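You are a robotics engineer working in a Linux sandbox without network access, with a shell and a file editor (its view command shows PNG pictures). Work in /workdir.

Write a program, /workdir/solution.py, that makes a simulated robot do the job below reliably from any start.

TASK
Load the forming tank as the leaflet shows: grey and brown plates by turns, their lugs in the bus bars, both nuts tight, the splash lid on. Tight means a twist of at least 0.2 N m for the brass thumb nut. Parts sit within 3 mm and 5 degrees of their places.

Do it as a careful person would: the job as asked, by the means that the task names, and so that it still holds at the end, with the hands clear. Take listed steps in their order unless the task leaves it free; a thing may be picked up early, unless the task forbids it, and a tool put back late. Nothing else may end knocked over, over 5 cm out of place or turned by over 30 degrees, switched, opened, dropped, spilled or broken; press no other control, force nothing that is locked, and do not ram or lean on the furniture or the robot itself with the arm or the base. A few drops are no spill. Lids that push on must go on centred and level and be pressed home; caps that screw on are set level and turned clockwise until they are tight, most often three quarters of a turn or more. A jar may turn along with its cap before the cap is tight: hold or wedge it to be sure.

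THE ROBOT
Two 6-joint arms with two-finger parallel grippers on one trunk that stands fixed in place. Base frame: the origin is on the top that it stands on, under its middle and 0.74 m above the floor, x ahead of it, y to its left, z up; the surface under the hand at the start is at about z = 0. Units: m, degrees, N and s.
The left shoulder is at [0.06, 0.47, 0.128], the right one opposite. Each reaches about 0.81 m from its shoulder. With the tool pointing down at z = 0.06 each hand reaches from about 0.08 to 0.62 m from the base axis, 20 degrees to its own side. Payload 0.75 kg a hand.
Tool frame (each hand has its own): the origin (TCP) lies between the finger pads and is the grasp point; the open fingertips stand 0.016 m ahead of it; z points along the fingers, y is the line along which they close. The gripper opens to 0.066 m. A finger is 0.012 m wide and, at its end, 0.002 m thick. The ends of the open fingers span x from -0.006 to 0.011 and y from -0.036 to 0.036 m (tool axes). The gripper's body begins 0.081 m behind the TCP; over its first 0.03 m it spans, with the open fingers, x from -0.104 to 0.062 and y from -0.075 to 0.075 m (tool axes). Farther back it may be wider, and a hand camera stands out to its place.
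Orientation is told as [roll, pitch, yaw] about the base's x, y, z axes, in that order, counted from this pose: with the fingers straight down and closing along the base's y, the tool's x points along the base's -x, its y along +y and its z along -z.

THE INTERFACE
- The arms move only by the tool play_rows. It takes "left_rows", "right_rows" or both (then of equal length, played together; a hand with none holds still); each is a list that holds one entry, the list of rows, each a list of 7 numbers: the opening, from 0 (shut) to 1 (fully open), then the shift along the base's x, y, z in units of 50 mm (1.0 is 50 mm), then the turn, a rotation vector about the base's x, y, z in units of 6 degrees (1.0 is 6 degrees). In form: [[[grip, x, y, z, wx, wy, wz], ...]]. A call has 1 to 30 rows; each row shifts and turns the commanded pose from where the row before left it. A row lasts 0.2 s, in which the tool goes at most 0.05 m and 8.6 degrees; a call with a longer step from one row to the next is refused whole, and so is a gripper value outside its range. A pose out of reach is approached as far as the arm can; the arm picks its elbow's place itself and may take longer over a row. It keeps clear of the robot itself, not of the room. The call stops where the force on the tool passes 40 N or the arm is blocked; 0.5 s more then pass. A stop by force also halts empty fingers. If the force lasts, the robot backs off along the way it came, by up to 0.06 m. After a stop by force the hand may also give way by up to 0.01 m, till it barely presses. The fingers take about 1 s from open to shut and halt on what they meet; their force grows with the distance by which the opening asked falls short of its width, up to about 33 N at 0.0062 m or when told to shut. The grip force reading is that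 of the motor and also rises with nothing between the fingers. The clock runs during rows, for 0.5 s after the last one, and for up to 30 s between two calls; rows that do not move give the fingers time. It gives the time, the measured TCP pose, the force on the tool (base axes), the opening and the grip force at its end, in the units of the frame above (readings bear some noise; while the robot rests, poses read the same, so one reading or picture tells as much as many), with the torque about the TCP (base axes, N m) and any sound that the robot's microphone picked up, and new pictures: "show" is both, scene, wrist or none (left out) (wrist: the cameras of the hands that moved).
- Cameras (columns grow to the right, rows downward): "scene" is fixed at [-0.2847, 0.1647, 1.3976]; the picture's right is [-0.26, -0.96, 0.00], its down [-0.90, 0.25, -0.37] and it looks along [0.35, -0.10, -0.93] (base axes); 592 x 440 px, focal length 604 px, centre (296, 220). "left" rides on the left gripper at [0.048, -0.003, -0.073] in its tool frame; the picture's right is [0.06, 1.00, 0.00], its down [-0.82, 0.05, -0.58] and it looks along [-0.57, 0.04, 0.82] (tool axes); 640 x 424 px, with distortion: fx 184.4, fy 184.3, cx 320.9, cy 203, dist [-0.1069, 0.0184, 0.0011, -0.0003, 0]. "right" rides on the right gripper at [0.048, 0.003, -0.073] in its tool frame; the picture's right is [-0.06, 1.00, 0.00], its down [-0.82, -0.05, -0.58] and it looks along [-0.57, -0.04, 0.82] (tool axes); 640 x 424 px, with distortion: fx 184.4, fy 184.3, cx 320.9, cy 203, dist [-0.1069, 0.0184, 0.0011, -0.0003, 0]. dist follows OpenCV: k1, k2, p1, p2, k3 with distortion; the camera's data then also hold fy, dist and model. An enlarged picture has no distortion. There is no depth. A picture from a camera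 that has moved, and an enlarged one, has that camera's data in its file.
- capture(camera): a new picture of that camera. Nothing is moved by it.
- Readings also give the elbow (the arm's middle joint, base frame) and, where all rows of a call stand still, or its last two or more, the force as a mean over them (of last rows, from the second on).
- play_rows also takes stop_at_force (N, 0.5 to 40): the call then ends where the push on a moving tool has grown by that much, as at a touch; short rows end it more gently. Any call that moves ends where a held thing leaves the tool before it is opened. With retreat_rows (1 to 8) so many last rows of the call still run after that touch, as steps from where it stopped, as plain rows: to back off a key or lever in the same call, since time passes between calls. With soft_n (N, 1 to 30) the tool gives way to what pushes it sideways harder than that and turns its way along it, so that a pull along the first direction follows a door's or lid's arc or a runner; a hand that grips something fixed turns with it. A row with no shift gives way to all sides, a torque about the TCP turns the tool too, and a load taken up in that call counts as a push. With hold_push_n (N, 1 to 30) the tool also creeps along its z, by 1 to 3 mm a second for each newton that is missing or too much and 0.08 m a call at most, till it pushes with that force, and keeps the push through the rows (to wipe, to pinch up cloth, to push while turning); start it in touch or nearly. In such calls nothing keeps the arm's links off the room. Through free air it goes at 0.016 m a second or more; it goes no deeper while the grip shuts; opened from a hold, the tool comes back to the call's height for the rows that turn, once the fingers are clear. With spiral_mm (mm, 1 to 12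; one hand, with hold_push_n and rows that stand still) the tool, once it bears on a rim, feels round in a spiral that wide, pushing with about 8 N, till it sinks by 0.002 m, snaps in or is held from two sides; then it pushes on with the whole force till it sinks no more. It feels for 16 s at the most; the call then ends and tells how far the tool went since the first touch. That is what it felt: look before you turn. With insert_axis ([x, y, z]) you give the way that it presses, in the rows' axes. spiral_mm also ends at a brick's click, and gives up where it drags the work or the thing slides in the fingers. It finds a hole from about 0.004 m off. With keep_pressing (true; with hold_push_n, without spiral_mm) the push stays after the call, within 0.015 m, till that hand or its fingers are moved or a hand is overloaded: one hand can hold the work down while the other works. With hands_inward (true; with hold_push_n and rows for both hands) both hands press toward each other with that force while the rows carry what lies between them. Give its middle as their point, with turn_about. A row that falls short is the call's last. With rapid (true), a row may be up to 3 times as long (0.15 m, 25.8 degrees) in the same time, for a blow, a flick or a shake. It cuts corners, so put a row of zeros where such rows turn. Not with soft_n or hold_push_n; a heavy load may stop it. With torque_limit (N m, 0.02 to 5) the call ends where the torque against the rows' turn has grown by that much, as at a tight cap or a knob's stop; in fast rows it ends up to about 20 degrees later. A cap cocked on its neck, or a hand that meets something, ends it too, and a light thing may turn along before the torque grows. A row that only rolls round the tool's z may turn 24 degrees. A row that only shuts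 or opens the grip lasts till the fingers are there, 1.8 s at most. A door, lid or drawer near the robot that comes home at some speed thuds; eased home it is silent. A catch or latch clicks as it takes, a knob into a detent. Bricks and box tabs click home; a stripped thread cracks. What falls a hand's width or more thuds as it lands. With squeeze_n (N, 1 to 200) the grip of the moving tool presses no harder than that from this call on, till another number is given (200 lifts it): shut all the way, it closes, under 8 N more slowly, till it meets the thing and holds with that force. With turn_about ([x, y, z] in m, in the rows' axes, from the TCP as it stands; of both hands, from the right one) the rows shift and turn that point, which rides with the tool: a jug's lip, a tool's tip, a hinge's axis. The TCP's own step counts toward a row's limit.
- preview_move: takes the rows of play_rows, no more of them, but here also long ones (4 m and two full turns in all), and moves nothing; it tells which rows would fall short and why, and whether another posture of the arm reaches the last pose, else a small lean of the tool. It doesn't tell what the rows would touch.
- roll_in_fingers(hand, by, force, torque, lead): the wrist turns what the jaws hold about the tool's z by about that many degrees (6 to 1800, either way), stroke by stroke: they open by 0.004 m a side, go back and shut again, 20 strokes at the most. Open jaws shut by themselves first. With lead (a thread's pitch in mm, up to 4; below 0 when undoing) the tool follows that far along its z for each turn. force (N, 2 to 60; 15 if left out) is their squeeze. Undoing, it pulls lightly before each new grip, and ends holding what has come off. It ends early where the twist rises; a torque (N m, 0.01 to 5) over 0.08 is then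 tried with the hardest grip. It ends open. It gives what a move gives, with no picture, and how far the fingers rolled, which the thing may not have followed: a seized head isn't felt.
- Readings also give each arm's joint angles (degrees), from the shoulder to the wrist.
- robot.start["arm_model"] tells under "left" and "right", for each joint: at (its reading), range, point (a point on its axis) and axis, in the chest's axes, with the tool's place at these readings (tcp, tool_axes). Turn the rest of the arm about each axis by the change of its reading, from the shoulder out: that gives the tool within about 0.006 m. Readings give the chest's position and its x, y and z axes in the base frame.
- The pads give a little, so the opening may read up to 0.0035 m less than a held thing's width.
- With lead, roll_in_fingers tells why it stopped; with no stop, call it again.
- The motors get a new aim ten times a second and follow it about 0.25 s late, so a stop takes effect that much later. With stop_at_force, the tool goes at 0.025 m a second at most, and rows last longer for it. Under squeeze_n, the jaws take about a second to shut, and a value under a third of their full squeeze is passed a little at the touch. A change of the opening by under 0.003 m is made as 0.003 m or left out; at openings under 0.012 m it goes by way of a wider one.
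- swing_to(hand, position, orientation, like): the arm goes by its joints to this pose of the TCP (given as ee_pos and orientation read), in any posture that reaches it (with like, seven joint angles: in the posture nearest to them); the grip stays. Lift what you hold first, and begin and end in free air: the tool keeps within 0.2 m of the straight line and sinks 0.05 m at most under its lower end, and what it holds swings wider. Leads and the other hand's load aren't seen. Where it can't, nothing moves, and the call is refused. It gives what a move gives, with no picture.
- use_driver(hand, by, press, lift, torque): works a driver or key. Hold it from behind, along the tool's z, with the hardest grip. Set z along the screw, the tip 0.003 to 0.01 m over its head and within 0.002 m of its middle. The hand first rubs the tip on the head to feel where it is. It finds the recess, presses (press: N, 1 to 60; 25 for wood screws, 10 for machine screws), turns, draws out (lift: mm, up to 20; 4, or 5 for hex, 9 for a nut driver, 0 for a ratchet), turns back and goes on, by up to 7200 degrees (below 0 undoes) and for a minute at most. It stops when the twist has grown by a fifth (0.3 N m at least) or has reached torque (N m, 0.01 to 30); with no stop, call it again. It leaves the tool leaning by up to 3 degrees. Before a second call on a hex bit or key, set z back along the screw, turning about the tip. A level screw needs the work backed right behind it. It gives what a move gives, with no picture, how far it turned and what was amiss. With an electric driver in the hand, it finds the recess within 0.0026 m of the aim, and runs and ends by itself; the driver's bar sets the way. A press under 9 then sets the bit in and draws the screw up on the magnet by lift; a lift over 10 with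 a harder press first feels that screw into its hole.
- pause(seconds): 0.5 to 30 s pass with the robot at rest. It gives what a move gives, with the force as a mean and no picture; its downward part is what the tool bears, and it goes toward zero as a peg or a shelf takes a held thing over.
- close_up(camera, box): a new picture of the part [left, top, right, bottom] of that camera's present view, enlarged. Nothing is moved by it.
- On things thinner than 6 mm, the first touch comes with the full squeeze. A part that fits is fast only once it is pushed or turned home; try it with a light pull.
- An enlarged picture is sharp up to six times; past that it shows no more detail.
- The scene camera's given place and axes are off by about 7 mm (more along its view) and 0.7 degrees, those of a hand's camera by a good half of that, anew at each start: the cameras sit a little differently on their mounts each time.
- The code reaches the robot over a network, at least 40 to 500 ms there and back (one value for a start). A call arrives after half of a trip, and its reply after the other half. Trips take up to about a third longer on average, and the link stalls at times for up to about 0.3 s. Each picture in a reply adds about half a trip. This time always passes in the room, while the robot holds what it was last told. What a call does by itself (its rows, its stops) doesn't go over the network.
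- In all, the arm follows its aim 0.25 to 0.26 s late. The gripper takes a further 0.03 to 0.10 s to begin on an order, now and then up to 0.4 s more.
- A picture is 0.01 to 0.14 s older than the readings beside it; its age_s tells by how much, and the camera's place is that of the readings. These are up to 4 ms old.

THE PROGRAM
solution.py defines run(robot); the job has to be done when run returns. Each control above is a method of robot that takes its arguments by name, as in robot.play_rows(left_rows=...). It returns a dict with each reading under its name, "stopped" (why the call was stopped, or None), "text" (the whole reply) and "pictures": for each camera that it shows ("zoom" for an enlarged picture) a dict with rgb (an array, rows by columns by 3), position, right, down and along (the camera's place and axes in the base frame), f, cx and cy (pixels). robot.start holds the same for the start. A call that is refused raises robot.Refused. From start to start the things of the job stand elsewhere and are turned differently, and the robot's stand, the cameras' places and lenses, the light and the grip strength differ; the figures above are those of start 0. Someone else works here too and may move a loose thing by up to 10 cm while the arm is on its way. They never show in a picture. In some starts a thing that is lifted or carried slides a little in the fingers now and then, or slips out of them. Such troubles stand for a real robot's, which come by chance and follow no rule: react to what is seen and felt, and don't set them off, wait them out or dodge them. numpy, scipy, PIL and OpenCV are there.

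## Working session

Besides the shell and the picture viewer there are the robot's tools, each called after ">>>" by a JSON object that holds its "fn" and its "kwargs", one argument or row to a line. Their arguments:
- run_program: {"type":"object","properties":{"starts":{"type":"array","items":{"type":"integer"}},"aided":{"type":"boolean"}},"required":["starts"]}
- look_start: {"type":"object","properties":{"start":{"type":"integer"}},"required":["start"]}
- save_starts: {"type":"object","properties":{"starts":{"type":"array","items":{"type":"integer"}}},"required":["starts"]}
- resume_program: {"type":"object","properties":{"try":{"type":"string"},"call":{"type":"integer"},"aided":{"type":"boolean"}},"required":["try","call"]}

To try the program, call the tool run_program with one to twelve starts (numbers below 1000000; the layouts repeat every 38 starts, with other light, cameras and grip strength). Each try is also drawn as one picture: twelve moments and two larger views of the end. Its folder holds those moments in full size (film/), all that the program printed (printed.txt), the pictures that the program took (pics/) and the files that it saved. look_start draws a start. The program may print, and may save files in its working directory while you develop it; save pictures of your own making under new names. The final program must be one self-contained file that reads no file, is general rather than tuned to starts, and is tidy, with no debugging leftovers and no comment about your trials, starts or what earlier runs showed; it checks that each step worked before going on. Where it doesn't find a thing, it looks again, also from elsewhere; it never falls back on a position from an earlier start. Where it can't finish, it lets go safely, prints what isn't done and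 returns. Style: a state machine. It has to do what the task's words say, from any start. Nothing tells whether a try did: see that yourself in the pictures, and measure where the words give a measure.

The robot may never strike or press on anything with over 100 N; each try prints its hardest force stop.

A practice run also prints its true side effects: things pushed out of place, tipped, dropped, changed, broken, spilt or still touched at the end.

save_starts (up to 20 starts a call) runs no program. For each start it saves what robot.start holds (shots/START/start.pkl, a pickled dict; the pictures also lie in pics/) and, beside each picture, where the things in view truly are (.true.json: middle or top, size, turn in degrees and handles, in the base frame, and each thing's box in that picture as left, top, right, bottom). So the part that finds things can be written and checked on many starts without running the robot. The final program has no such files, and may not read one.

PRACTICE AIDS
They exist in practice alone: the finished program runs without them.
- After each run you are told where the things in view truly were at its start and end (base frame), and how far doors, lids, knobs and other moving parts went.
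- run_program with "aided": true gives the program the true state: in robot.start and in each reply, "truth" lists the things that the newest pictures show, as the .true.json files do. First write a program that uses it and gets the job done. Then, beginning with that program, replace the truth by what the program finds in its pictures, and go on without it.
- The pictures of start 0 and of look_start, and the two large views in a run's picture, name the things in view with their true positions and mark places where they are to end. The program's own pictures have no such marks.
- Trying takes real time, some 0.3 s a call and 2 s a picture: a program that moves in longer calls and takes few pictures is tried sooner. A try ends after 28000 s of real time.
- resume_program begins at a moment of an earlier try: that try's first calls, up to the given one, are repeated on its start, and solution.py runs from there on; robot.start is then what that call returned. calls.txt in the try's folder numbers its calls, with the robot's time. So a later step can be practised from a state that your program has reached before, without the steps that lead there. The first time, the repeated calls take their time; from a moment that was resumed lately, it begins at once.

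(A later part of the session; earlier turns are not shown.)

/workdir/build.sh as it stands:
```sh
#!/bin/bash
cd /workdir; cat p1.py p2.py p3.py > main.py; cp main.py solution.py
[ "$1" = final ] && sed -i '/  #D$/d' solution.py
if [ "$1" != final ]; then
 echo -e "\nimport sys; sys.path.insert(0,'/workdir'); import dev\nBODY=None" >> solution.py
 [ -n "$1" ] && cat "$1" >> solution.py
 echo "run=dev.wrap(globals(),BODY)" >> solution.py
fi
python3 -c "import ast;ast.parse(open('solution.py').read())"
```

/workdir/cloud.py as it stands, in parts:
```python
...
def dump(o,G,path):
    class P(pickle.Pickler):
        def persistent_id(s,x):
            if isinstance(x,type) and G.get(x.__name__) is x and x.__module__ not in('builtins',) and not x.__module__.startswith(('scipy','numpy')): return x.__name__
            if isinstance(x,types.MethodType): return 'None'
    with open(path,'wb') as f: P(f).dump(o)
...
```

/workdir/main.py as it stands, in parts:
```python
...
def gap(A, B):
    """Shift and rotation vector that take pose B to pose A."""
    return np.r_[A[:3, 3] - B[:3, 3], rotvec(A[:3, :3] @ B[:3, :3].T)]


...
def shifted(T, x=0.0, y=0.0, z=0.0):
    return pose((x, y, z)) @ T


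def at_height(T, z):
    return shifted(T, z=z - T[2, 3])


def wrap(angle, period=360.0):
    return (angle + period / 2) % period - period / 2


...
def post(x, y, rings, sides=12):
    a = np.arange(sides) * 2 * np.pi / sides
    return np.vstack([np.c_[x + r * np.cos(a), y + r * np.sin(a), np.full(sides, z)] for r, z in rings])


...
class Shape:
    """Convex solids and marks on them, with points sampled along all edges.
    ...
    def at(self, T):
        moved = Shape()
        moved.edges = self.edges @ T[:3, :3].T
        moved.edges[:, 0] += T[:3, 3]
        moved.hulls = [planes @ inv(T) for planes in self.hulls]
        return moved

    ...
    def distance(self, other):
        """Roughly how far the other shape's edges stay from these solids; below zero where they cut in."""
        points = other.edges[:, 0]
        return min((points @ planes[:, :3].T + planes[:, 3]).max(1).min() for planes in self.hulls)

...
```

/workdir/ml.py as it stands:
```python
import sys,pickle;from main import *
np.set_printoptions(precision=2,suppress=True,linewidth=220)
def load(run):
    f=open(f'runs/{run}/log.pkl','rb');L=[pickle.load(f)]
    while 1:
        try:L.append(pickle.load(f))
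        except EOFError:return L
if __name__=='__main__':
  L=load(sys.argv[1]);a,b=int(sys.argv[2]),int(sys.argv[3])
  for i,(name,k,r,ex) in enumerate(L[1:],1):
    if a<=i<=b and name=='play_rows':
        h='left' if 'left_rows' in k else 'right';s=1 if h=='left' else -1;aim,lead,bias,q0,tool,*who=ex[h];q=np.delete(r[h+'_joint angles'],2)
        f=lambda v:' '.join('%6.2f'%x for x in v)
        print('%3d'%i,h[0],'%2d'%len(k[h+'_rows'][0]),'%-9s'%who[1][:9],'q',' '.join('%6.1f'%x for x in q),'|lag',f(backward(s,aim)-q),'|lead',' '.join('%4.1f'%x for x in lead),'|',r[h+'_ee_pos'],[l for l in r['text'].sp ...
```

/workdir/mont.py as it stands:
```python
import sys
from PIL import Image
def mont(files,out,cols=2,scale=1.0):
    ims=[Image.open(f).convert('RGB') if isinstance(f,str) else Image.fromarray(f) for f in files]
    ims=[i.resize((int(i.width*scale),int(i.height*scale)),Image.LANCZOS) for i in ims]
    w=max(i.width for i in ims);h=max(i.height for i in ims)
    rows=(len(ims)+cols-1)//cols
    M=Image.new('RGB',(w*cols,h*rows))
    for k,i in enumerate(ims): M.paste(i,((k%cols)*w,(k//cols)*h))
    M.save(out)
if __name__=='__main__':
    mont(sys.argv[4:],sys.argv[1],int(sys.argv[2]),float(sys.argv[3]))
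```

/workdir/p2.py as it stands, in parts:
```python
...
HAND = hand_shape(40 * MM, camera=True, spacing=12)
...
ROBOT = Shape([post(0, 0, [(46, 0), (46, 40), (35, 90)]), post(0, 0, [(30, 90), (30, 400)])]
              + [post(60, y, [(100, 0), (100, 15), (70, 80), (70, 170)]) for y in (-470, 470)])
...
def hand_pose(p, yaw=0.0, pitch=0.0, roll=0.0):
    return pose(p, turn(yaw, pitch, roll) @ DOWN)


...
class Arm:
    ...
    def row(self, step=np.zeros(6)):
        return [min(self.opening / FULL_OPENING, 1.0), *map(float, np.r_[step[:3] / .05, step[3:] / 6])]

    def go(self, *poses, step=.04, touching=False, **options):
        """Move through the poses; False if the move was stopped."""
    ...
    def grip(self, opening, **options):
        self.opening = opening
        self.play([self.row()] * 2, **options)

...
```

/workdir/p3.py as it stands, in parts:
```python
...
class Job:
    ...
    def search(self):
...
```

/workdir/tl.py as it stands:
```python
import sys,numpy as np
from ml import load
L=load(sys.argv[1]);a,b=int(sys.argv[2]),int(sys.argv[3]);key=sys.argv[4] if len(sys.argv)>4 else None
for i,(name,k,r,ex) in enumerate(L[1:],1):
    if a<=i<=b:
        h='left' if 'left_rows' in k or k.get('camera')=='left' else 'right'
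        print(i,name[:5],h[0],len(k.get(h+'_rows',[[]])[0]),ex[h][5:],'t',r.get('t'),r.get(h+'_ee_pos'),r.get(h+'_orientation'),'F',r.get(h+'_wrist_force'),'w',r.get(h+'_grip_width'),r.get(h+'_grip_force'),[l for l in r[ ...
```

View /workdir/v/a.png

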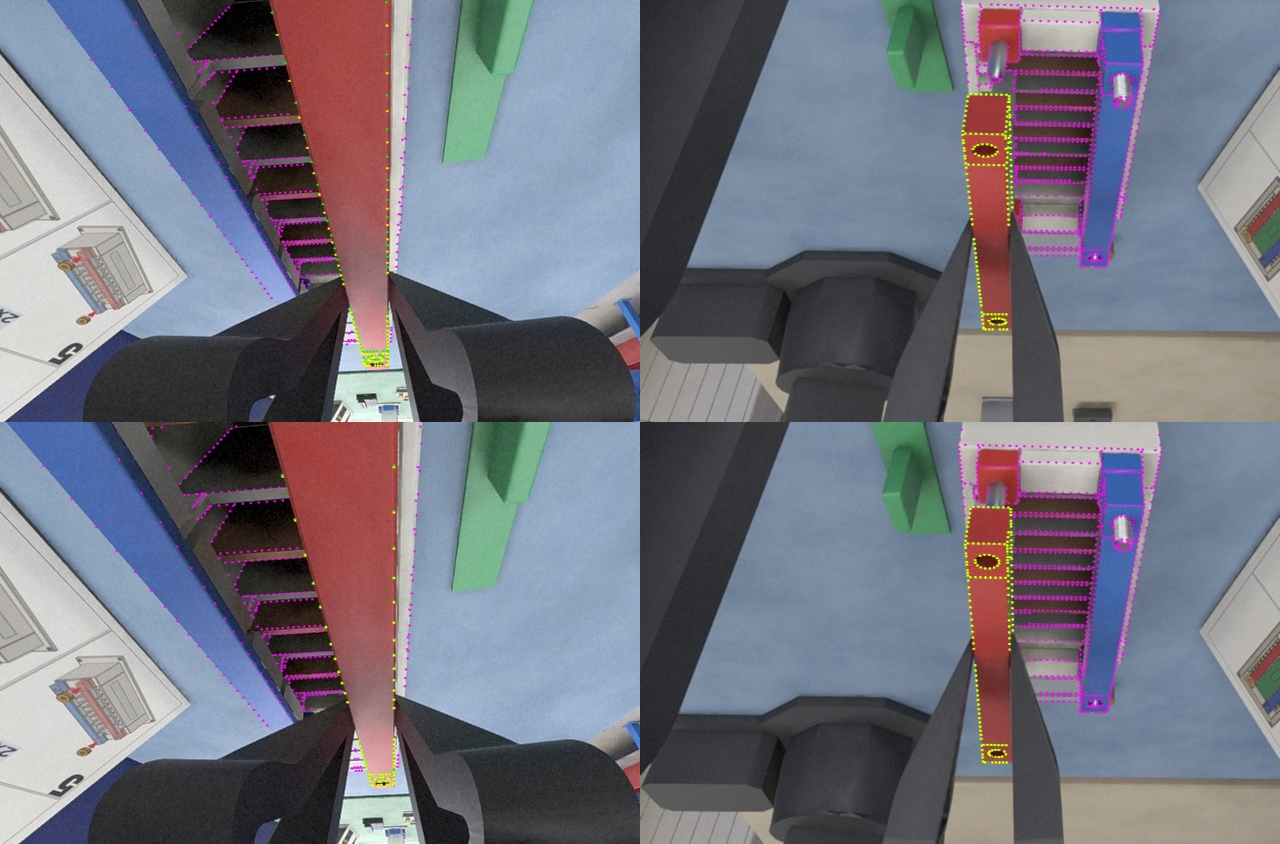

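```bash
cd /workdir && cat > bias.py <<'E'
import sys,re,glob,numpy as np
from ml import load
np.set_printoptions(precision=1,suppress=True,linewidth=200)
kind=sys.argv[1]
for d in sorted(sum([glob.glob(f'runs/{r}*') for r in sys.argv[2:]],[])):
    L=load(d[5:]);tr=[t for t in L[0]['truth'] if 'positive' in t['name']]
    c=np.array([tr[0]['centre'][0]*1e3+5,round((np.mean([t['centre'][1] for t in tr])*1e3+250-30)/50)*50+30])
    cur=None;out={}
    for l in open(d+'/log.txt'):
        w=l.split()
        if 'MOVE ' in l: cur=(w[4],w[3][0],l.split('[')[2].split()[1]) if w[5]==kind else None
        if cur and ('] miss' in l or 'entered' in l):
            n=int(w[0][1:]);v=[float(x) for x in re.findall(r'-?\d+\.?\d*',l.split('] ',1)[1])]
            o=out.setdefault(cur,dict(b=[],e=[]))
            if 'entered' in l: o['e'].append(v[-1]);continue
            T=[t for t in (L[n][2].get('truth') or [])+(L[n-1][2].get('truth') or []) if cur[0] in t['name'] and kind in t['name']]
            if T:
                t=np.array(T[0]['centre'])*1e3-[*c,0]-([27 if cur[0]=='blue' else -27,0,143] if kind=='bar' else [0,0,0])
                o['b'].append(np.array(v[:3])-t)
    for k,o in out.items(): print(d[5:],k,len(o['b']),'est-true',np.mean(o['b'][1:] or o['b'],0),'sd',np.std(o['b'][1:] or o['b'],0),'feet',o['e'][:8])
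E
python3 bias.py bar 017 018
```

```text
017_start0 ('blue', 'l', '0.') 6 est-true [ 0.2  1.3 -0.2] sd [0.2 0.4 0.3] feet [0.3, -10.7]
017_start0 ('red', 'r', '-10.') 13 est-true [-0.8 -4.4 -2.2] sd [0.2 1.1 0.4] feet [-1.1, -1.0, -0.9, -1.4]
017_start0 ('red', 'l', '0.') 3 est-true [-0.8  0.9 -0.5] sd [0.2 0.2 0.2] feet [-9.5]
017_start10 ('blue', 'l', '0.') 3 est-true [-0.2  1.   0.1] sd [0.2 0.2 0.2] feet [-12.6]
017_start10 ('red', 'r', '0.') 4 est-true [-0.1 -0.5 -0.2] sd [0.3 0.2 0.2] feet [-11.3]
017_start11 ('blue', 'l', '0.') 2 est-true [ 0.4  0.7 -0.4] sd [0. 0. 0.] feet [-13.3]
017_start11 ('red', 'r', '-10.') 3 est-true [-0.7 -0.2 -0.7] sd [0.3 0.2 0. ] feet [-11.1]
017_start13 ('blue', 'l', '0.') 2 est-true [ 0.4  1.6 -0.3] sd [0. 0. 0.] feet [-11.1]
017_start13 ('red', 'r', '0.') 3 est-true [-0.5 -0.9 -0.6] sd [0.  0.2 0. ] feet [-11.3]
017_start2 ('blue', 'l', '-10.') 2 est-true [-0.3  1.5 -0.2] sd [0. 0. 0.] feet [-4.7]
017_start2 ('red', 'r', '0.') 4 est-true [0.3 0.4 0.1] sd [0.2 0.1 0.2] feet [-7.7]
017_start21 ('blue', 'l', '0.') 3 est-true [ 0.1  1.6 -0.2] sd [0.1 0.1 0.1] feet [-3.9]
017_start21 ('red', 'l', '-10.') 3 est-true [0.3 0.2 0.3] sd [0.2 0.2 0.1] feet [-10.3]
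017_start3 ('blue', 'l', '0.') 2 est-true [ 0.   2.  -0.1] sd [0. 0. 0.] feet [-8.5]
017_start3 ('red', 'r', '-10.') 3 est-true [-0.8  0.  -0.5] sd [0.1 0.3 0.1] feet [-13.4]
017_start4 ('blue', 'l', '-10.') 2 est-true [-0.5  1.5  0. ] sd [0. 0. 0.] feet [-15.7]
017_start4 ('red', 'r', '0.') 5 est-true [-0.5 -0.9 -1.7] sd [0.2 0.2 1.3] feet [-10.3]
018_start12 ('blue', 'l', '0.') 3 est-true [ 0.3  1.3 -0.4] sd [0.1 0.  0.1] feet [-9.2]
018_start12 ('red', 'r', '-10.') 4 est-true [-0.8 -0.9 -0.9] sd [0.3 0.2 0.3] feet [-12.8]
018_start14 ('blue', 'l', '-10.') 2 est-true [ 0.1  0.8 -0.3] sd [0. 0. 0.] feet [-10.7]
018_start14 ('red', 'r', '-10.') 3 est-true [-0.8 -0.6 -0.5] sd [0.1 0.2 0.2] feet [-9.0]
018_start15 ('blue', 'l', '-10.') 6 est-true [ 0.1  1.  -0.1] sd [0.2 0.4 0.2] feet [-8.5]
018_start15 ('red', 'r', '0.') 2 est-true [-0.4 -0.5 -0.3] sd [0. 0. 0.] feet [-11.5]
018_start17 ('blue', 'l', '0.') 2 est-true [0.3 1.8 0.3] sd [0. 0. 0.] feet [-11.3]
018_start17 ('red', 'r', '-10.') 4 est-true [ 0.5 -1.8 -0.8] sd [0.4 1.3 0.8] feet [-8.1]
018_start18 ('blue', 'l', '0.') 2 est-true [ 0.3  1.5 -0.4] sd [0. 0. 0.] feet [-9.4]
018_start18 ('red', 'r', '-28.') 57 est-true [-0.3 -3.4 -1.8] sd [0.3 1.6 0.7] feet [-1.0, -3.1, -1.0, -1.4, -1.2, -1.9, -1.6, -1.5]
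018_start20 ('blue', 'l', '-28.') 3 est-true [-0.2 -0.3  0.8] sd [0.  0.1 0. ] feet [-11.1]
018_start20 ('red', 'r', '0.') 3 est-true [ 0.2 -0.3 -0.3] sd [0.3 0.2 0.2] feet [-8.2]
018_start22 ('blue', 'l', '0.') 2 est-true [-0.3  0.8  0.3] sd [0. 0. 0.] feet [-17.6]
018_start22 ('red', 'r', '0.') 3 est-true [-0.   0.6 -0.6] sd [0.2 0.1 0.1] feet [-6.5]
018_start5 ('blue', 'l', '-10.') 4 est-true [ 0.   1.8 -0.1] sd [0.3 0.3 0.2] feet [-9.6]
018_start5 ('red', 'r', '0.') 3 est-true [-1.1 -0.7 -1. ] sd [0.2 0.2 0.4] feet [-10.3]
018_start9 ('blue', 'l', '0.') 2 est-true [ 0.   1.4 -0.1] sd [0. 0. 0.] feet [-13.1]
018_start9 ('red', 'r', '-10.') 33 est-true [-0.6 -4.1 -2.3] sd [0.3 1.8 0.7] feet [-1.2, -1.3, -1.4, -1.3, -1.0, -0.9, -1.6, -1.3]
```

```bash
cd /workdir && grep -v "lug_ev\|spot<" runs/018_start16/fits.txt | awk '$1<=20 || ($1>=112 && $1<=125)' | cut -c1-150 | head -40; grep "MOVE\|grey [-0-9]" runs/018_start16/log.txt | head -12; awk '$1>=125 && $1<=134' runs/018_start30/fits.txt | cut -c1-170; grep "lost at" runs/018*/log.txt; python3 mont.py v/a.png 2 1 runs/018_start30/fits/0129.jpg runs/018_start30/fits/0131.jpg runs/018_start9/fits/0214.jpg runs/018_start16/fits/0116.jpg
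```

```text
3 find_tank<run [3] [0.96] [97] x [-1.99 -0.25  1.24 -0.01  0.04  0.07] sig [3.5 3.5 3.5 0.3 0.3 0.3] left [0.21 0.19 0.63 0.24 0.28 0.24] 0.3s
3 find_tank<run [3] [0.51] [822] x [  7.34  -3.01 -11.41   2.49  -5.22   2.47] sig [ 5.  5. 10.  3.  3.  2.] left [0.36 0.38 0.59 0.14 0.32 0.09] 0.4s
4 find_tank<run [4] [0.96] [104] x [ 3.22  1.16 -6.61  0.05  0.05 -0.13] sig [3.5 3.5 3.5 0.3 0.3 0.3] left [0.17 0.18 0.54 0.24 0.27 0.22] 0.1s
4 find_tank<run [4] [0.56] [970] x [ 0.07  2.07 -3.35  0.02  0.86 -0.41] sig [ 5.  5. 10.  3.  3.  2.] left [0.27 0.27 0.51 0.11 0.26 0.08] 0.6s
4 find_tank<run [3, 4] [0.38 0.97] [73, 72] x [ 67.17 -47.02   0.66   0.07   0.23  -4.14] sig [80.  40.   2.   0.5  0.5 10. ] left [0.99 1.56 0.78 0.4
6 look<find_parts [6] [0.38] [462] x [ 8.57  3.41 -1.13  0.64 -0.29 -0.04] sig [6.6  2.68 4.45 0.71 0.79 0.72] left [1.55 0.55 1.51 0.23 0.5  0.16] 0.
7 look<find_parts [7] [0.43] [580] x [ 9.71 -9.98  2.82 -0.47 -0.44  0.42] sig [6.6  2.68 4.45 0.71 0.79 0.72] left [0.61 0.45 0.39 0.16 0.21 0.09] 0.
9 look<find_parts [9] [0.49] [612] x [ 1.67 -0.41  0.31  0.4  -0.13 -0.25] sig [1.96 1.96 2.45 0.57 0.6  0.56] left [1.03 0.41 0.73 0.16 0.36 0.13] 1.
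10 look<find_parts [10] [0.46] [639] x [-0.46  1.85 -0.44 -0.8  -0.11 -0.23] sig [1.83 1.78 2.3  0.52 0.56 0.52] left [0.7  0.27 0.3  0.1  0.25 0.1 ] 
10 measure<find_parts [7, 10] [0.3  0.63] [75, 81] x [ 0.4   0.21 -0.22 -1.9   0.16  0.06] sig [0.7 1.  0.5 2.  0.5 0.7] left [0.41 0.91 0.45 0.71 0.3
10 measure<find_parts [7, 10] [0.36 0.63] [84, 86] x [ 0.52 -0.34  0.05  2.15  0.23 -0.1 ] sig [0.7 1.  0.5 2.  0.5 0.7] left [0.41 0.91 0.42 0.71 0.3
10 measure<find_parts [7, 10] [0.58 0.52] [90, 84] x [ 0.17 -0.28  0.36  1.7   0.22  0.04] sig [0.7 1.  0.5 2.  0.5 0.7] left [0.36 0.83 0.39 0.65 0.3
10 measure<find_parts [7, 10] [0.55 0.52] [90, 82] x [-0.02  0.   -0.32 -0.2   0.05 -0.09] sig [0.7 1.  0.5 2.  0.5 0.7] left [0.39 0.75 0.36 0.57 0.3
10 measure<find_parts [7, 10] [0.36 0.71] [91, 110] x [ 1.12  0.04  0.1   5.25  0.43 -0.2 ] sig [0.7 1.  0.5 2.  0.5 0.7] left [0.36 0.2  0.36 0.17 0.
12 look<find_parts [12] [0.57] [510] x [14.75 -5.54  4.33  0.53 -0.38  0.03] sig [4.97 4.74 5.16 0.71 0.71 0.7 ] left [1.27 0.49 1.1  0.16 0.42 0.13] 
13 look<find_parts [13] [0.57] [514] x [ 1.33 -0.24  0.02  0.38  0.76  0.03] sig [2.57 2.12 2.87 0.57 0.61 0.57] left [0.51 0.35 0.39 0.14 0.19 0.08] 
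15 look<find_parts [15] [0.56] [641] x [-0.11 -0.68  1.36 -0.29  0.1  -0.09] sig [1.87 1.75 2.35 0.52 0.55 0.51] left [0.95 0.34 0.73 0.14 0.33 0.11] 
16 look<find_parts [16] [0.57] [539] x [-0.82 -0.66 -0.8   0.41 -0.07 -0.03] sig [1.76 1.65 2.24 0.49 0.52 0.49] left [0.58 0.25 0.33 0.1  0.22 0.1 ] 
16 measure<find_parts [13, 16] [0.79 0.77] [90, 82] x [ 0.21 -0.18  0.15  0.06 -0.12 -0.06] sig [0.7 1.  0.5 2.  0.5 0.7] left [0.37 0.63 0.35 0.48 0.
16 measure<find_parts [13, 16] [0.77 0.8 ] [91, 84] x [ 0.29  0.02 -0.14 -0.08 -0.05  0.05] sig [0.7 1.  0.5 2.  0.5 0.7] left [0.37 0.79 0.38 0.61 0.
16 measure<find_parts [13, 16] [0.74 0.8 ] [90, 89] x [ 0.28  0.55 -0.11 -2.89 -0.    0.09] sig [0.7 1.  0.5 2.  0.5 0.7] left [0.37 0.88 0.39 0.7  0.
16 measure<find_parts [13, 16] [0.75 0.76] [77, 82] x [ 0.01 -0.02 -0.08  0.04  0.1  -0.1 ] sig [0.7 1.  0.5 2.  0.5 0.7] left [0.41 0.92 0.42 0.72 0.
19 look<fetch [19] [0.39] [1029] x [  3.02 -12.07  -0.77   0.91   0.06   0.09] sig [2.02 2.08 2.54 0.64 0.5  0.56] left [0.13 0.13 0.11 0.07 0.11 0.04
19 measure<fetch [19] [0.28] [150] x [ 0.14  2.19  0.09 -6.05  0.13  0.21] sig [0.7 1.  0.5 1.5 0.5 0.7] left [0.55 0.62 0.48 0.46 0.38 0.36] 0.2s
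112 look<survey [112] [0.61] [848] x [ 0.82 -0.48  0.92  0.23  0.15 -0.05] sig [1.54 1.49 2.08 0.43 0.42 0.42] left [0.24 0.32 0.39 0.05 0.09 0.03] 0.
113 look<survey [113] [0.68] [976] x [ 0.27  0.6  -0.24  0.08  0.05 -0.09] sig [1.57 1.52 2.13 0.42 0.41 0.42] left [0.09 0.1  0.11 0.05 0.08 0.03] 0.
113 measure<survey [112, 113] [0.84 0.81] [92, 76] x [ 0.01 -0.05 -0.3  -0.07  0.32  0.15] sig [1. 1. 4. 1. 2. 1.] left [0.46 0.71 0.14 0.48 0.29 0.34
116 look<fetch [116] [0.5] [624] x [ 0.18  2.71  5.26  0.13  0.39 -0.62] sig [1.53 1.49 2.17 0.48 0.42 0.43] left [0.22 0.19 0.11 0.09 0.14 0.08] 0.3s
116 measure<fetch [116] [0.43] [116] x [ 0.06  0.61  0.04  1.94  0.02 -0.13] sig [0.7 1.  0.5 1.5 0.5 0.7] left [0.69 0.5  0.49 0.31 0.5  0.45] 0.1s
123 look<fetch [123] [0.49] [659] x [-1.55  0.52 -0.65  0.25  0.06 -0.07] sig [1.5  1.45 2.09 0.47 0.42 0.42] left [0.15 0.16 0.12 0.07 0.16 0.04] 0.2
123 measure<fetch [123] [0.37] [88] x [ 0.02 -0.15  0.03  0.56 -0.    0.29] sig [0.7 1.  0.5 1.5 0.5 0.7] left [0.67 0.8  0.48 0.58 0.49 0.47] 0.1s
[10 14s] grey 1.09
[10 14s] grey -0.68
[10 14s] grey 0.8
[10 14s] grey -0.94
[10 14s] grey 0.72
[16 23s] MOVE left grey plate -> grey plate in slot 3 16.7 [  0. -28.   0.] 0
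[47 71s] MOVE right grey plate -> grey plate in slot 9 4.0 [0. 0. 0.] 0
[71 104s] MOVE left grey plate -> grey plate in slot 3 17.7 [  0. -36.   0.] 0
[94 141s] MOVE right grey plate -> grey plate in slot 7 0.1 [0. 0. 0.] 0
[113 171s] MOVE left grey plate -> grey plate in slot 3 13.1 [  0. -36.   0.] 0
[121 193s] MOVE left grey plate -> grey plate in slot 3 15.1 [  0. -36.   0.] 0
[129 209s] MOVE left grey plate -> grey plate in slot 3 27.6 [  0. -28.   0.] 0
129 look<search_plate [129] [0.57] [299] x [-0.79 -3.56  0.25  0.93  0.24 -0.13] sig [1.52 1.44 2.05 0.41 0.41 0.42] left [0.44 0.36 0.62 0.15 0.2  0.16] 0.2s
129 measure<search_plate [129] [0.59] [34] x [ 0.52  0.26  0.46 -0.68  2.34  0.24] sig [1.  1.5 3.  2.  2.  1. ] left [0.73 1.38 2.49 1.4  0.71 0.86] 0.0s
129 measure<search_plate [129] [0.74] [23] x [ 1.72  0.86 -1.18 -1.05  4.5  -0.26] sig [1.  1.5 3.  2.  2.  1. ] left [0.75 1.29 2.97 1.63 1.07 0.98] 0.0s
129 measure<search_plate [129] [0.63] [52] x [ 0.33  0.89  1.57 -2.2   2.71  0.54] sig [1.  1.5 3.  2.  2.  1. ] left [0.66 1.35 2.62 1.23 0.5  0.74] 0.0s
131 look<fetch [131] [0.49] [455] x [ 0.29  1.18  0.29 -0.03 -0.25 -0.19] sig [1.46 1.48 1.99 0.41 0.4  0.42] left [0.23 0.2  0.19 0.11 0.13 0.05] 0.3s
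131 measure<fetch [131] [0.46] [102] x [ 0.03 -1.42  0.03  0.4   0.03  0.28] sig [0.7 1.  0.5 1.5 0.5 0.7] left [0.66 0.25 0.49 0.19 0.47 0.36] 0.1s
runs/018_start12/log.txt:[48 82s] lost at [ -5. 260.  50.]
runs/018_start30/log.txt:[127 206s] lost at [ -5. 224.  50.]
runs/018_start9/log.txt:[212 301s] lost at [  -6. -198.   50.]
```

View /workdir/v/a.png

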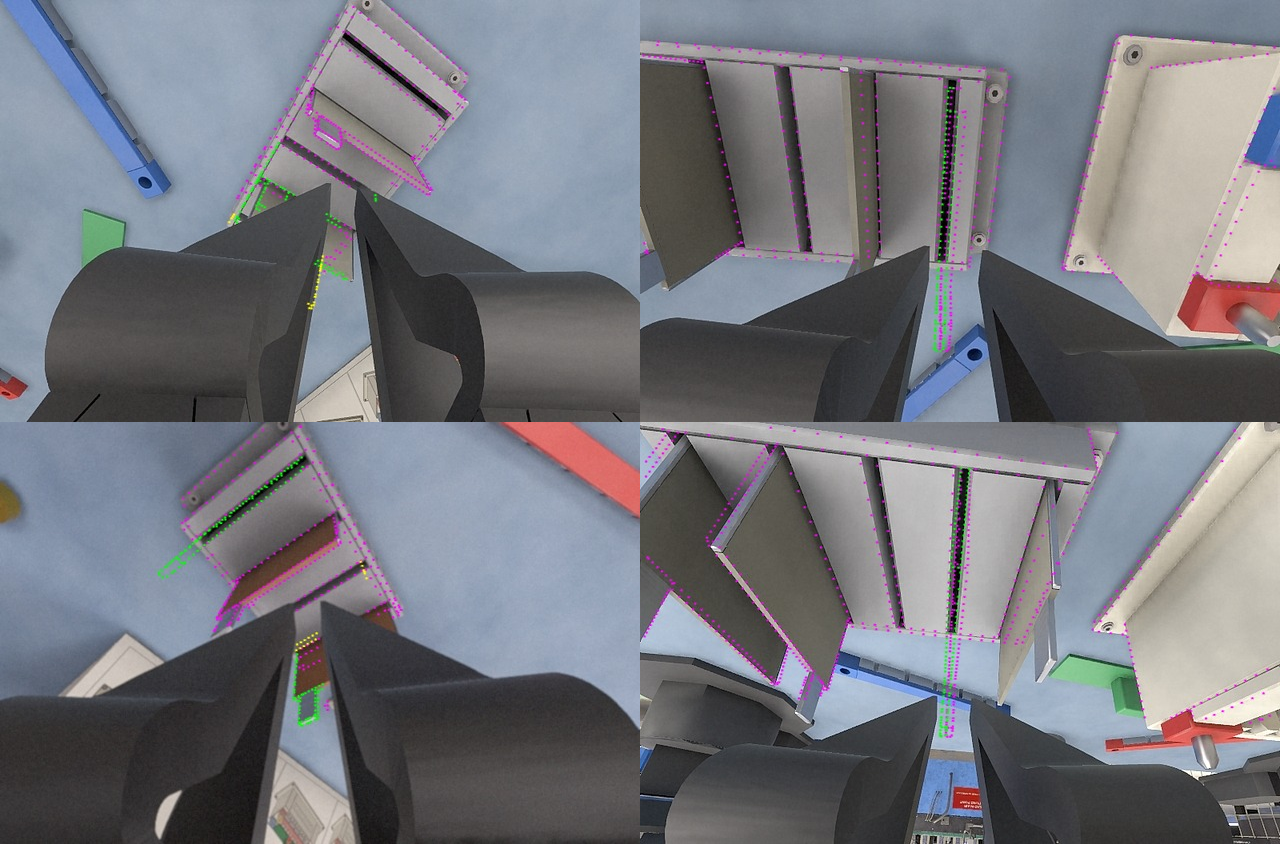

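```bash
cd /workdir && python3 tl.py 018_start14 330 334 | cut -c1-170; python3 tl.py 018_start14 424 436 nut | cut -c1-300; for s in "5 434 450" "15 430 437"; do set -- $s; python3 tl.py 018_start$1 $2 $3 nut| cut -c1-260; grep -B2 -A3 "do not get down" runs/018_start$1/log.txt | cut -c1-200; done
```

```text
330 play_ r 3 ('go', 'fetch') t 537.6 [0.3129, -0.3577, 0.0193] [4.4, -32.6, 25.6] F [1.7, -1.5, 1.2] w 0.0439 0.0 [] 
331 play_ r 2 ('grip', 'fetch') t 539.2 [0.3131, -0.3579, 0.0188] [4.3, -32.7, 25.7] F [0.7, -0.2, 1.8] w 0.0231 23.3 [] 
332 play_ r 5 ('go', 'carry') t 541.4 [0.3123, -0.3642, 0.0675] [3.2, -31.6, 25.5] F [-0.9, -0.9, 0.4] w 0.0 16.7 [] 
333 play_ r 2 ('grip', 'recover') t 543.2 [0.3122, -0.3637, 0.0674] [3.5, -31.5, 25.5] F [-2.8, -0.3, 0.0] w 0.0359 0.0 [] 
334 play_ r 8 ('go', 'travel') t 545.7 [0.3123, -0.3636, 0.0795] [3.4, -32.0, 25.4] F [0.3, 0.1, 2.6] w 0.0359 0.0 [] 
424 play_ r 4 ('go', 'settle') t 721.9 [0.294, -0.3586, 0.0395] [-1.6, 1.4, -33.6] F [0.3, -0.6, 2.2] w 0.0439 0.1 [] 
425 play_ r 3 ('go', 'fetch') t 723.3 [0.2955, -0.358, 0.0216] [-1.6, 1.3, -33.6] F [-0.4, 0.2, 2.8] w 0.0439 0.0 [] 
426 play_ r 2 ('grip', 'fetch') t 724.9 [0.2955, -0.3583, 0.0213] [-1.6, 1.3, -33.8] F [0.3, 0.5, 6.4] w 0.0247 23.6 [] 
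427 play_ r 5 ('go', 'carry') t 726.7 [0.2971, -0.3576, 0.0761] [-1.6, 1.4, -33.8] F [-0.1, 0.5, -4.5] w 0.0247 23.0 [] 
428 play_ r 20 ('go', 'travel') t 729.0 [0.2977, -0.3537, 0.1738] [-1.2, 1.0, -32.4] F [-1.4, -0.8, -1.3] w 0.0 18.1 ['heard: thud'] 
429 play_ r 2 ('grip', 'recover') t 730.6 [0.2975, -0.3531, 0.1741] [-1.1, 1.2, -32.4] F [0.4, 0.7, -0.6] w 0.0359 0.0 [] 
430 play_ r 2 ('go', 'travel') t 731.8 [0.2985, -0.3517, 0.1889] [-0.3, 0.9, -32.5] F [-0.1, 0.6, -3.1] w 0.0359 0.0 [] 
431 play_ r 17 ('go', 'travel') t 736.1 [0.3106, -0.2639, 0.2222] [1.9, 0.6, 86.6] F [-4.0, -2.5, -2.9] w 0.0359 0.0 [] 
432 captu r 0 ('look', 'search') t None None None F None w None None [] [([0.337, 0.121, 0.126], -114.0, 0), ([0.411, -0.32, 0.008], 53.0, 0)]
433 play_ r 11 ('go', 'travel') t 740.1 [0.4115, -0.3232, 0.0707] [0.8, 1.5, 41.4] F [0.9, -0.5, 1.8] w 0.0439 0.1 [] 
434 captu r 0 ('look', 'fetch') t None None None F None w None None [] [([0.337, 0.121, 0.126], -114.0, 0), ([0.411, -0.32, 0.008], 53.0, 0)]
435 play_ r 4 ('go', 'settle') t 742.5 [0.4129, -0.322, 0.0414] [0.8, 1.5, 41.4] F [-0.3, 0.5, 2.8] w 0.0439 0.1 [] 
436 play_ r 3 ('go', 'fetch') t 743.9 [0.411, -0.3224, 0.0216] [0.8, 1.5, 41.4] F [0.9, -0.1, 2.5] w 0.0439 0.0 [] 
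434 play_ l 3 ('go', 'tighten') t 600.9 [0.3385, 0.0781, 0.1672] [0.7, -1.9, 70.9] F [0.3, -0.5, -4.5] w 0.0362 0.1 [] 
435 play_ l 23 ('go', 'travel') t 606.3 [0.3104, 0.2748, 0.1982] [-0.5, 1.4, -92.4] F [5.5, -3.8, 1.9] w 0.0362 0.0 [] 
436 play_ l 2 ('grip', 'stand_by') t 608.6 [0.3104, 0.2751, 0.1983] [-0.5, 1.5, -92.4] F [-1.0, 0.6, -0.9] w 0.0661 0.1 [] 
437 play_ r 12 ('go', 'travel') t 611.6 [0.2193, -0.4698, 0.0701] [0.1, -2.6, 42.3] F [-0.6, 0.9, 2.4] w 0.0439 0.0 [] 
438 captu r 0 ('look', 'fetch') t None None None F None w None None [] [([0.22, -0.475, 0.008], 72.0, 0), ([0.337, 0.071, 0.126], -72.0, 0)]
439 captu r 0 ('look', 'fetch') t None None None F None w None None [] [([0.22, -0.475, 0.008], 72.0, 0), ([0.337, 0.071, 0.126], -72.0, 0)]
440 play_ r 4 ('go', 'settle') t 614.0 [0.2189, -0.473, 0.0431] [-0.3, -2.6, 41.6] F [-0.3, -0.4, 2.9] w 0.0439 0.1 [] 
441 play_ r 3 ('go', 'fetch') t 614.8 [0.2187, -0.473, 0.043] [-0.3, -2.6, 41.6] F [0.4, 0.7, 2.3] w 0.0439 0.1 ["right hand out of reach, approached as far as the arm can: row 1 (row 1: the arm would meet the robot's body; short by 0.011 m and 0.0 degrees)"] 
442 play_ r 8 ('go', 'travel') t 617.0 [0.2186, -0.4728, 0.0547] [-0.1, -2.4, 41.6] F [1.0, 0.0, 3.2] w 0.0439 0.2 [] 
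443 play_ r 21 ('go', 'travel') t 622.0 [0.225, -0.4745, 0.0644] [2.9, 0.1, -48.3] F [-0.3, 0.1, 2.5] w 0.0439 0.1 [] 
444 captu r 0 ('look', 'fetch') t None None None F None w None None [] [([0.22, -0.475, 0.008], 72.0, 0), ([0.337, 0.071, 0.126], -72.0, 0)]
445 play_ r 4 ('go', 'settle') t 623.5 [0.2225, -0.4745, 0.0465] [2.7, -0.2, -48.5] F [0.5, -0.3, 3.0] w 0.0439 0.0 ["right hand out of reach, approached as far as the arm can: row 3 (row 3: the arm would meet the robot's body; short by 0.005 m and 0.0 degrees
446 play_ r 2 ('go', 'settle') t 624.3 [0.2224, -0.4745, 0.0463] [2.7, -0.2, -48.5] F [0.1, 0.4, 3.2] w 0.0439 0.0 ["right hand out of reach, approached as far as the arm can: row 1 (row 1: the arm would meet the robot's body; short by 0.006 m and 0.0 degrees)
447 play_ r 2 ('go', 'settle') t 625.1 [0.2223, -0.4745, 0.0462] [2.6, -0.2, -48.5] F [0.2, -0.4, 2.3] w 0.0439 0.1 ["right hand out of reach, approached as far as the arm can: row 1 (row 1: the arm would meet the robot's body; short by 0.005 m and 0.0 degrees
448 play_ r 2 ('go', 'settle') t 625.9 [0.2222, -0.4745, 0.0461] [2.6, -0.1, -48.5] F [0.2, 0.2, 3.0] w 0.0439 0.0 ["right hand out of reach, approached as far as the arm can: row 1 (row 1: the arm would meet the robot's body; short by 0.005 m and 0.0 degrees)
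449 play_ r 4 ('go', 'fetch') t 626.7 [0.2221, -0.4745, 0.046] [2.6, -0.1, -48.5] F [-0.8, -1.2, 3.7] w 0.0439 0.0 ["right hand out of reach, approached as far as the arm can: row 1 (row 1: the arm would meet the robot's body; short by 0.008 m and 0.0 degrees)
450 play_ r 8 ('go', 'travel') t 629.0 [0.2222, -0.4735, 0.0567] [2.5, -0.2, -48.3] F [-0.3, 0.7, 2.5] w 0.0439 0.0 [] 
[432 598s] twist 0.0243 0.4 128.5
[434 601s] MOVE right brass nut -> nut on the red bar 12.2 [60.  0.  0.] 300
[441 615s] Trouble: the fingers do not get down to the brass nut
[442 617s] MOVE right brass nut -> nut on the red bar 12.8 [60.  0.  0.] 270
[449 627s] Trouble: the fingers do not get down to the brass nut
[450 629s] MOVE right brass nut -> nut on the red bar 13.0 [60.  0.  0.] 60
[460 643s] grip 0.023 [ 3.3  0.6  1.3 -0.1 -0.4  0.2]
[464 648s] miss [-1.1  0.8  6.8  0.1 -0.1 -0.1]
430 play_ l 3 ('go', 'tighten') t 701.8 [0.2837, 0.0638, 0.169] [-1.4, 0.3, 55.7] F [-0.6, -0.6, -4.2] w 0.0363 0.1 [] 
431 play_ l 21 ('go', 'travel') t 707.0 [0.255, 0.2639, 0.1985] [1.5, -0.9, -92.2] F [3.6, -5.5, 1.3] w 0.0363 0.1 [] 
432 play_ l 2 ('grip', 'stand_by') t 708.6 [0.2549, 0.2641, 0.1984] [1.5, -0.9, -92.2] F [2.2, -2.4, 0.7] w 0.066 0.0 [] 
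433 play_ r 18 ('go', 'travel') t 713.0 [0.1833, -0.3656, 0.068] [1.7, 0.9, -0.4] F [-0.4, 0.7, 3.0] w 0.0441 0.1 [] 
434 captu r 0 ('look', 'fetch') t None None None F None w None None [] [([0.186, -0.368, 0.008], -52.0, 0), ([0.287, 0.071, 0.126], -96.0, 0)]
435 play_ r 4 ('go', 'settle') t 715.1 [0.1844, -0.3669, 0.0456] [1.8, 0.5, -0.4] F [-0.4, 0.2, 2.7] w 0.0441 0.1 ["right hand out of reach, approached as far as the arm can: row 3 (row 3: the arm would meet the robot's body; short by 0.004 m and 0.0 degrees)"
436 play_ r 3 ('go', 'fetch') t 716.1 [0.1843, -0.367, 0.0454] [1.8, 0.5, -0.4] F [-0.3, 0.0, 3.2] w 0.0441 0.1 ["right hand out of reach, approached as far as the arm can: row 1 (row 1: the arm would meet the robot's body; short by 0.011 m and 0.0 degrees)"] 
437 play_ r 8 ('go', 'travel') t 718.5 [0.184, -0.3681, 0.0553] [1.8, 0.5, -0.2] F [0.3, 0.6, 2.9] w 0.0441 0.0 [] 
[428 699s] twist 0.0231 0.38 119.7
[430 702s] MOVE right brass nut -> nut on the red bar 10.0 [60.  0.  0.] 180
[436 716s] Trouble: the fingers do not get down to the brass nut
[437 718s] MOVE right brass nut -> nut on the red bar 9.2 [60.  0.  0.] 60
[443 730s] grip 0.0231 [-0.7 -1.  -1.1 -0.   0.2 -0.4]
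[447 735s] miss [ 0.2 -1.1  8.   0.6 -0.1 -0.1]
```

```bash
cd /workdir && cat > b6.py <<'E'
def BODY(job):
    import pickle,re
    L,R=job.arms;out=[]
    L.go(at_height(L.tool,.3),hand_pose((.35,.35,.3)));R.go(at_height(R.tool,.25),hand_pose((.3,-.25,.25)))
    R.grip(.044)
    for name,c,bears,r0 in (('base',(.06,-.47),(0,45,90,-40),.27),('mast',(0,0),(-90,-45,0),.23)):
      for b in bears:
        for z in (.021,.06):
          for tilt in ((0,25) if z<.03 else (0,)):
            res=[]
            for yaw in range(-180,180,45):
                d=np.array([np.cos(np.radians(b)),np.sin(np.radians(b)),0]);p=np.array([*c,0])+r0*d
                w=np.degrees(np.arctan2(p[1]+.47,p[0]-.06));y=w+wrap(yaw-w)
                if abs(y-w)>150: res.append(None);continue
                A=hand_pose((*p[:2],.2),y/2);B=hand_pose((*p[:2],.2),y,-tilt);C=at_height(B,z)
                P=[R.aim,A,B,C]+[shifted(C,*(-d*.006*k)) for k in range(1,27)]
                rows=[R.row(gap(v,u)) for u,v in zip(P,P[1:])]
                try: t=job.robot.r.preview_move(right_rows=[rows])['text']
                except Exception as e: t=str(e)
                if not out: print('The',t[:900])
                out.append((name,b,z,tilt,y,P,t));m=re.search(r'rows? (\d+)',t)
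                res.append((round(r0*1e3-6*(int(m[1])-3)) if 'body' in t else -int(m[1])) if m else 0)
            print('The',name,b,z,tilt,res)
    pickle.dump(out,open('prev.pkl','wb'))
E
./build.sh b6.py
```

```text
(no output)
```

>>> {"fn": "run_program", "kwargs": {
  "starts": [0],
  "aided": true
}}

```text
start 0: the program ran to its end; ended at 21 s after 144 calls; force stops 0; side effects: none; picture: runs/019_start0/film.png
truly, at the start (base frame, m): small negative plate middle [0.305, 0.356, 0.058], turned -90.0 degrees; small negative plate middle [0.305, 0.325, 0.058], turned 90.0 degrees; small negative plate middle [0.305, 0.288, 0.058], turned -90.0 degrees; small negative plate middle [0.305, 0.254, 0.058], turned 90.0 degrees; small negative plate middle [0.305, 0.223, 0.058], turned -90.0 degrees; small positive plate middle [0.305, -0.171, 0.058], turned -90.0 degrees; small positive plate middle [0.305, -0.202, 0.058], turned 90.0 degrees; small positive plate middle [0.305, -0.239, 0.058], turned -90.0 degrees; small positive plate middle [0.305, -0.273, 0.058], turned 90.0 degrees; red bus bar middle [0.141, -0.272, 0.008], turned 86.0 degrees; blue bus bar middle [0.059, 0.242, 0.008], turned 88.0 degrees; splash lid middle [0.175, 0.064, 0.02], turned -103.0 degrees; brass thumb nut middle [0.322, -0.344, 0.008], turned 21.0 degrees; brass thumb nut middle [0.381, -0.378, 0.008], turned 169.0 degrees; tank leaflet middle [0.504, 0.09, 0.133], turned -100.0 degrees
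truly, at the end (base frame, m): small negative plate middle [0.305, 0.356, 0.058], turned -90.0 degrees; small negative plate middle [0.305, 0.325, 0.058], turned 90.0 degrees; small negative plate middle [0.305, 0.288, 0.058], turned -90.0 degrees; small negative plate middle [0.305, 0.254, 0.058], turned 90.0 degrees; small negative plate middle [0.305, 0.223, 0.058], turned -90.0 degrees; small positive plate middle [0.305, -0.171, 0.058], turned -90.0 degrees; small positive plate middle [0.305, -0.202, 0.058], turned 90.0 degrees; small positive plate middle [0.305, -0.239, 0.058], turned -90.0 degrees; small positive plate middle [0.305, -0.273, 0.058], turned 90.0 degrees; red bus bar middle [0.141, -0.272, 0.008], turned 86.0 degrees; blue bus bar middle [0.059, 0.242, 0.008], turned 88.0 degrees; splash lid middle [0.175, 0.064, 0.02], turned -103.0 degrees; brass thumb nut middle [0.322, -0.344, 0.008], turned 21.0 degrees; brass thumb nut middle [0.381, -0.378, 0.008], turned 169.0 degrees; tank leaflet middle [0.504, 0.09, 0.133], turned -100.0 degrees
[3 6s] The right hand would fall short: row 22, 23, 24, 25, 26, 27, 28, 29 (row 22: the arm would meet the robot's body; short by 0.004 m and 0.0 degrees; no clear posture reaches the last pose from here)
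[3 6s] The base 0 0.021 0 [None, 156, 156, 156, 132, 156, 156, 156]
[3 6s] The base 0 0.021 25 [None, 138, 174, 192, 192, 186, 180, 138]
[3 6s] The base 0 0.06 0 [None, 144, 144, 144, 120, 144, 150, 150]
[3 6s] The base 45 0.021 0 [162, None, 156, 156, 162, 132, 156, 156]
[3 6s] The base 45 0.021 25 [144, None, 132, 168, 192, 204, 192, 174]
[3 6s] The base 45 0.06 0 [150, None, 144, 150, 150, 120, 144, 150]
[3 6s] The base 90 0.021 0 [156, 150, None, 156, 156, 150, 138, 156]
[3 6s] The base 90 0.021 25 [168, 126, None, 138, 180, 180, 198, 192]
[3 6s] The base 90 0.06 0 [150, 144, None, 150, 150, 138, 120, 150]
[3 6s] The base -40 0.021 0 [162, 162, 162, 132, 162, 162, 162, None]
[3 6s] The base -40 0.021 25 [138, 168, 198, 204, 192, 180, 144, None]
[3 6s] The base -40 0.06 0 [150, 156, 150, 126, 150, 156, 156, None]
[3 6s] The mast -90 0.021 0 [98, 92, None, 86, 104, 92, 128, 86]
[3 6s] The mast -90 0.021 25 [98, 116, None, 110, 98, 74, 0, 74]
[3 6s] The mast -90 0.06 0 [92, 74, None, 74, 86, 80, 128, 86]
[3 6s] The mast -45 0.021 0 [86, None, None, 86, 86, 98, 86, 116]
[3 6s] The mast -45 0.021 25 [74, None, None, 116, 110, 98, 74, 0]
[3 6s] The mast -45 0.06 0 [0, None, None, 0, 0, 80, 0, 110]
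[3 6s] The mast 0 0.021 0 [116, None, None, 86, 80, 86, 98, 86]
[3 6s] The mast 0 0.021 25 [0, None, None, 110, 116, 110, 98, 74]
[3 6s] The mast 0 0.06 0 [104, None, None, 0, 0, 0, 74, 0]
real 78 s, in calls 6 s, cpu 1 s, calls 3, cal [0. 0. 0. 0. 0. 0. 0. 0. 0. 0. 0. 0. 0. 0. 0.]
```

```bash
cd /workdir && cat > pv.py <<'E'
import pickle,re;from main import *
np.set_printoptions(precision=0,suppress=True,linewidth=200)
D=pickle.load(open('runs/019_start0/prev.pkl','rb'));B=[]
for name,b,z,tilt,y,P,t in D:
    m=re.search(r'\(row (\d+): the arm would meet the robot.s body; short by ([\d.]+)',t)
    if m:
        k=int(m[1]);T=P[k].copy();T[:3,3]+=(P[k-1][:3,3]-P[k][:3,3])*min(1,float(m[2])/.006);B.append((name,b,z,tilt,wrap(y-b),T))
for name in('base','mast'):
  for z,tilt in((.021,0),(.06,0),(.021,25)):
    print(name,z,tilt,sorted([(int(round(y)),int(ROBOT.distance(HAND.at(T))*1e3)) for n,b,zz,t,y,T in B if (n,zz,t)==(name,z,tilt)]))
from scipy.optimize import minimize
for name,c in(('base',(60,-470)),('mast',(0,0))):
  Ts=[b[-1] for b in B if b[0]==name];Ps=[HAND.at(T).edges[:,0]*1e3-(*c,0) for T in Ts]
  def f(x,show=0):
    S=Shape([post(0,0,[(x[0],0),(x[0],x[1]),(x[2],x[1]+abs(x[3])),(x[2],170 if name=='base' else 400)])],spacing=None);h=S.hulls[0]
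    d=np.array([((P*1e-3)@h[:,:3].T+h[:,3]).max(1).min() for P in Ps])*1e3
    if show: print(name,x,d.std(),d.min(),d.max())
    return (d**2).mean()
  f(minimize(f,[100,80,80,30] if name=='base' else [50,40,30,50],method='Nelder-Mead').x,1)
E
python3 pv.py
```

```text
base 0.021 0 [(-140, 8), (-135, 9), (-135, 10), (-135, 12), (-95, 8), (-90, 0), (-90, 1), (-90, 5), (-50, 16), (-45, 10), (-45, 15), (-45, 22), (-5, -7), (0, -8), (0, -7), (0, -2), (40, 21), (45, 14), (45, 15), (45, 16), (85, 10), (90, 1), (90, 2), (90, 5), (130, 13), (135, 6), (135, 10), (135, 17)]
base 0.06 0 [(-140, 7), (-135, 8), (-135, 9), (-135, 13), (-95, 9), (-90, -1), (-90, 3), (-90, 6), (-50, 11), (-45, 5), (-45, 11), (-45, 16), (-5, -7), (0, -12), (0, -12), (0, -11), (40, 17), (45, 11), (45, 11), (45, 16), (85, 9), (90, 1), (90, 4), (90, 6), (130, 12), (135, 6), (135, 11), (135, 14)]
base 0.021 25 [(-140, 16), (-135, 11), (-135, 19), (-135, 19), (-95, 18), (-90, 15), (-90, 23), (-90, 27), (-50, 21), (-45, 4), (-45, 13), (-45, 17), (-5, 27), (0, 15), (0, 19), (0, 26), (40, 16), (45, 10), (45, 15), (45, 15), (85, 26), (90, 16), (90, 23), (90, 27), (130, 24), (135, 8), (135, 19), (135, 21)]
mast 0.021 0 [(-180, -11), (-180, -10), (-180, 0), (-135, 4), (-135, 4), (-90, -1), (-45, -3), (-45, 0), (0, -4), (0, -3), (45, -4), (45, -3), (45, -3), (90, -1), (90, 0), (90, 1), (135, 4), (135, 4), (135, 9)]
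mast 0.06 0 [(-180, -24), (-180, -17), (-180, -1), (-135, 6), (-90, -9), (-45, -7), (45, -7), (90, -24), (90, -19), (90, -12), (135, 1)]
mast 0.021 25 [(-135, 1), (-135, 2), (-90, -2), (-45, -12), (-45, -9), (0, -20), (0, -20), (45, -12), (45, -12), (45, -11), (90, 0), (90, 0), (90, 0), (135, 2), (135, 2), (135, 3)]
base [129.  52.   0.  49.] 5.923336105366845 -18.95075606454806 12.80074059082284
mast [ 31.  66.  -0. 107.] 8.174413781668713 -18.54704999999998 11.84213164061887
```

```bash
cd /workdir && cat runs/01[78]*/fits.txt | grep "measure<fetch" | awk '{gsub(/[][]/,"",$4); print $4}' | sort -n | head -22 | tr '\n' ' '; echo; grep CHECK runs/018_start16/log.txt; cat runs/01[78]*/fits.txt | grep "measure<find_parts" | awk '{gsub(/[][]/,"",$5);gsub(/[][]/,"",$6); print ($5+$6)/2}' | sort -n | head -22 | tr '\n' ' '; echo;  cat runs/01[78]*/fits.txt | grep "spot<" | awk '{gsub(/[][]/,"",$4); print $4}' | sort -n | awk '{h[int($1*10)]++} END{for(k in h) print k/10,h[k]}' | sort
```

```text
0.28 0.29 0.32 0.37 0.38 0.41 0.41 0.43 0.43 0.43 0.45 0.45 0.46 0.46 0.58 0.58 0.59 0.59 0.6 0.61 0.61 0.61 
[47 71s] CHECK [0.59 0.56] [-1.7  0.1 -0.1 -0.1 -1.4 -0.8]
[71 104s] CHECK [0.44 0.68] [-0.5 -0.7 -0.5 -0.4 -0.9  1.3]
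[94 141s] CHECK [0.8 0.8] [ 0.  -0.7 -0.3 -0.2 -0.2 -0.6]
[113 171s] CHECK [0.84 0.81] [ 0.  -0.1 -0.3 -0.1  0.3  0.1]
0.15 0.17 0.21 0.24 0.465 0.49 0.495 0.505 0.53 0.53 0.535 0.535 0.535 0.54 0.545 0.55 0.555 0.56 0.565 0.57 0.585 0.585 
0 4
0.2 1
0.3 3
0.4 8
0.5 16
0.6 32
0.7 113
0.8 168
0.9 46
```

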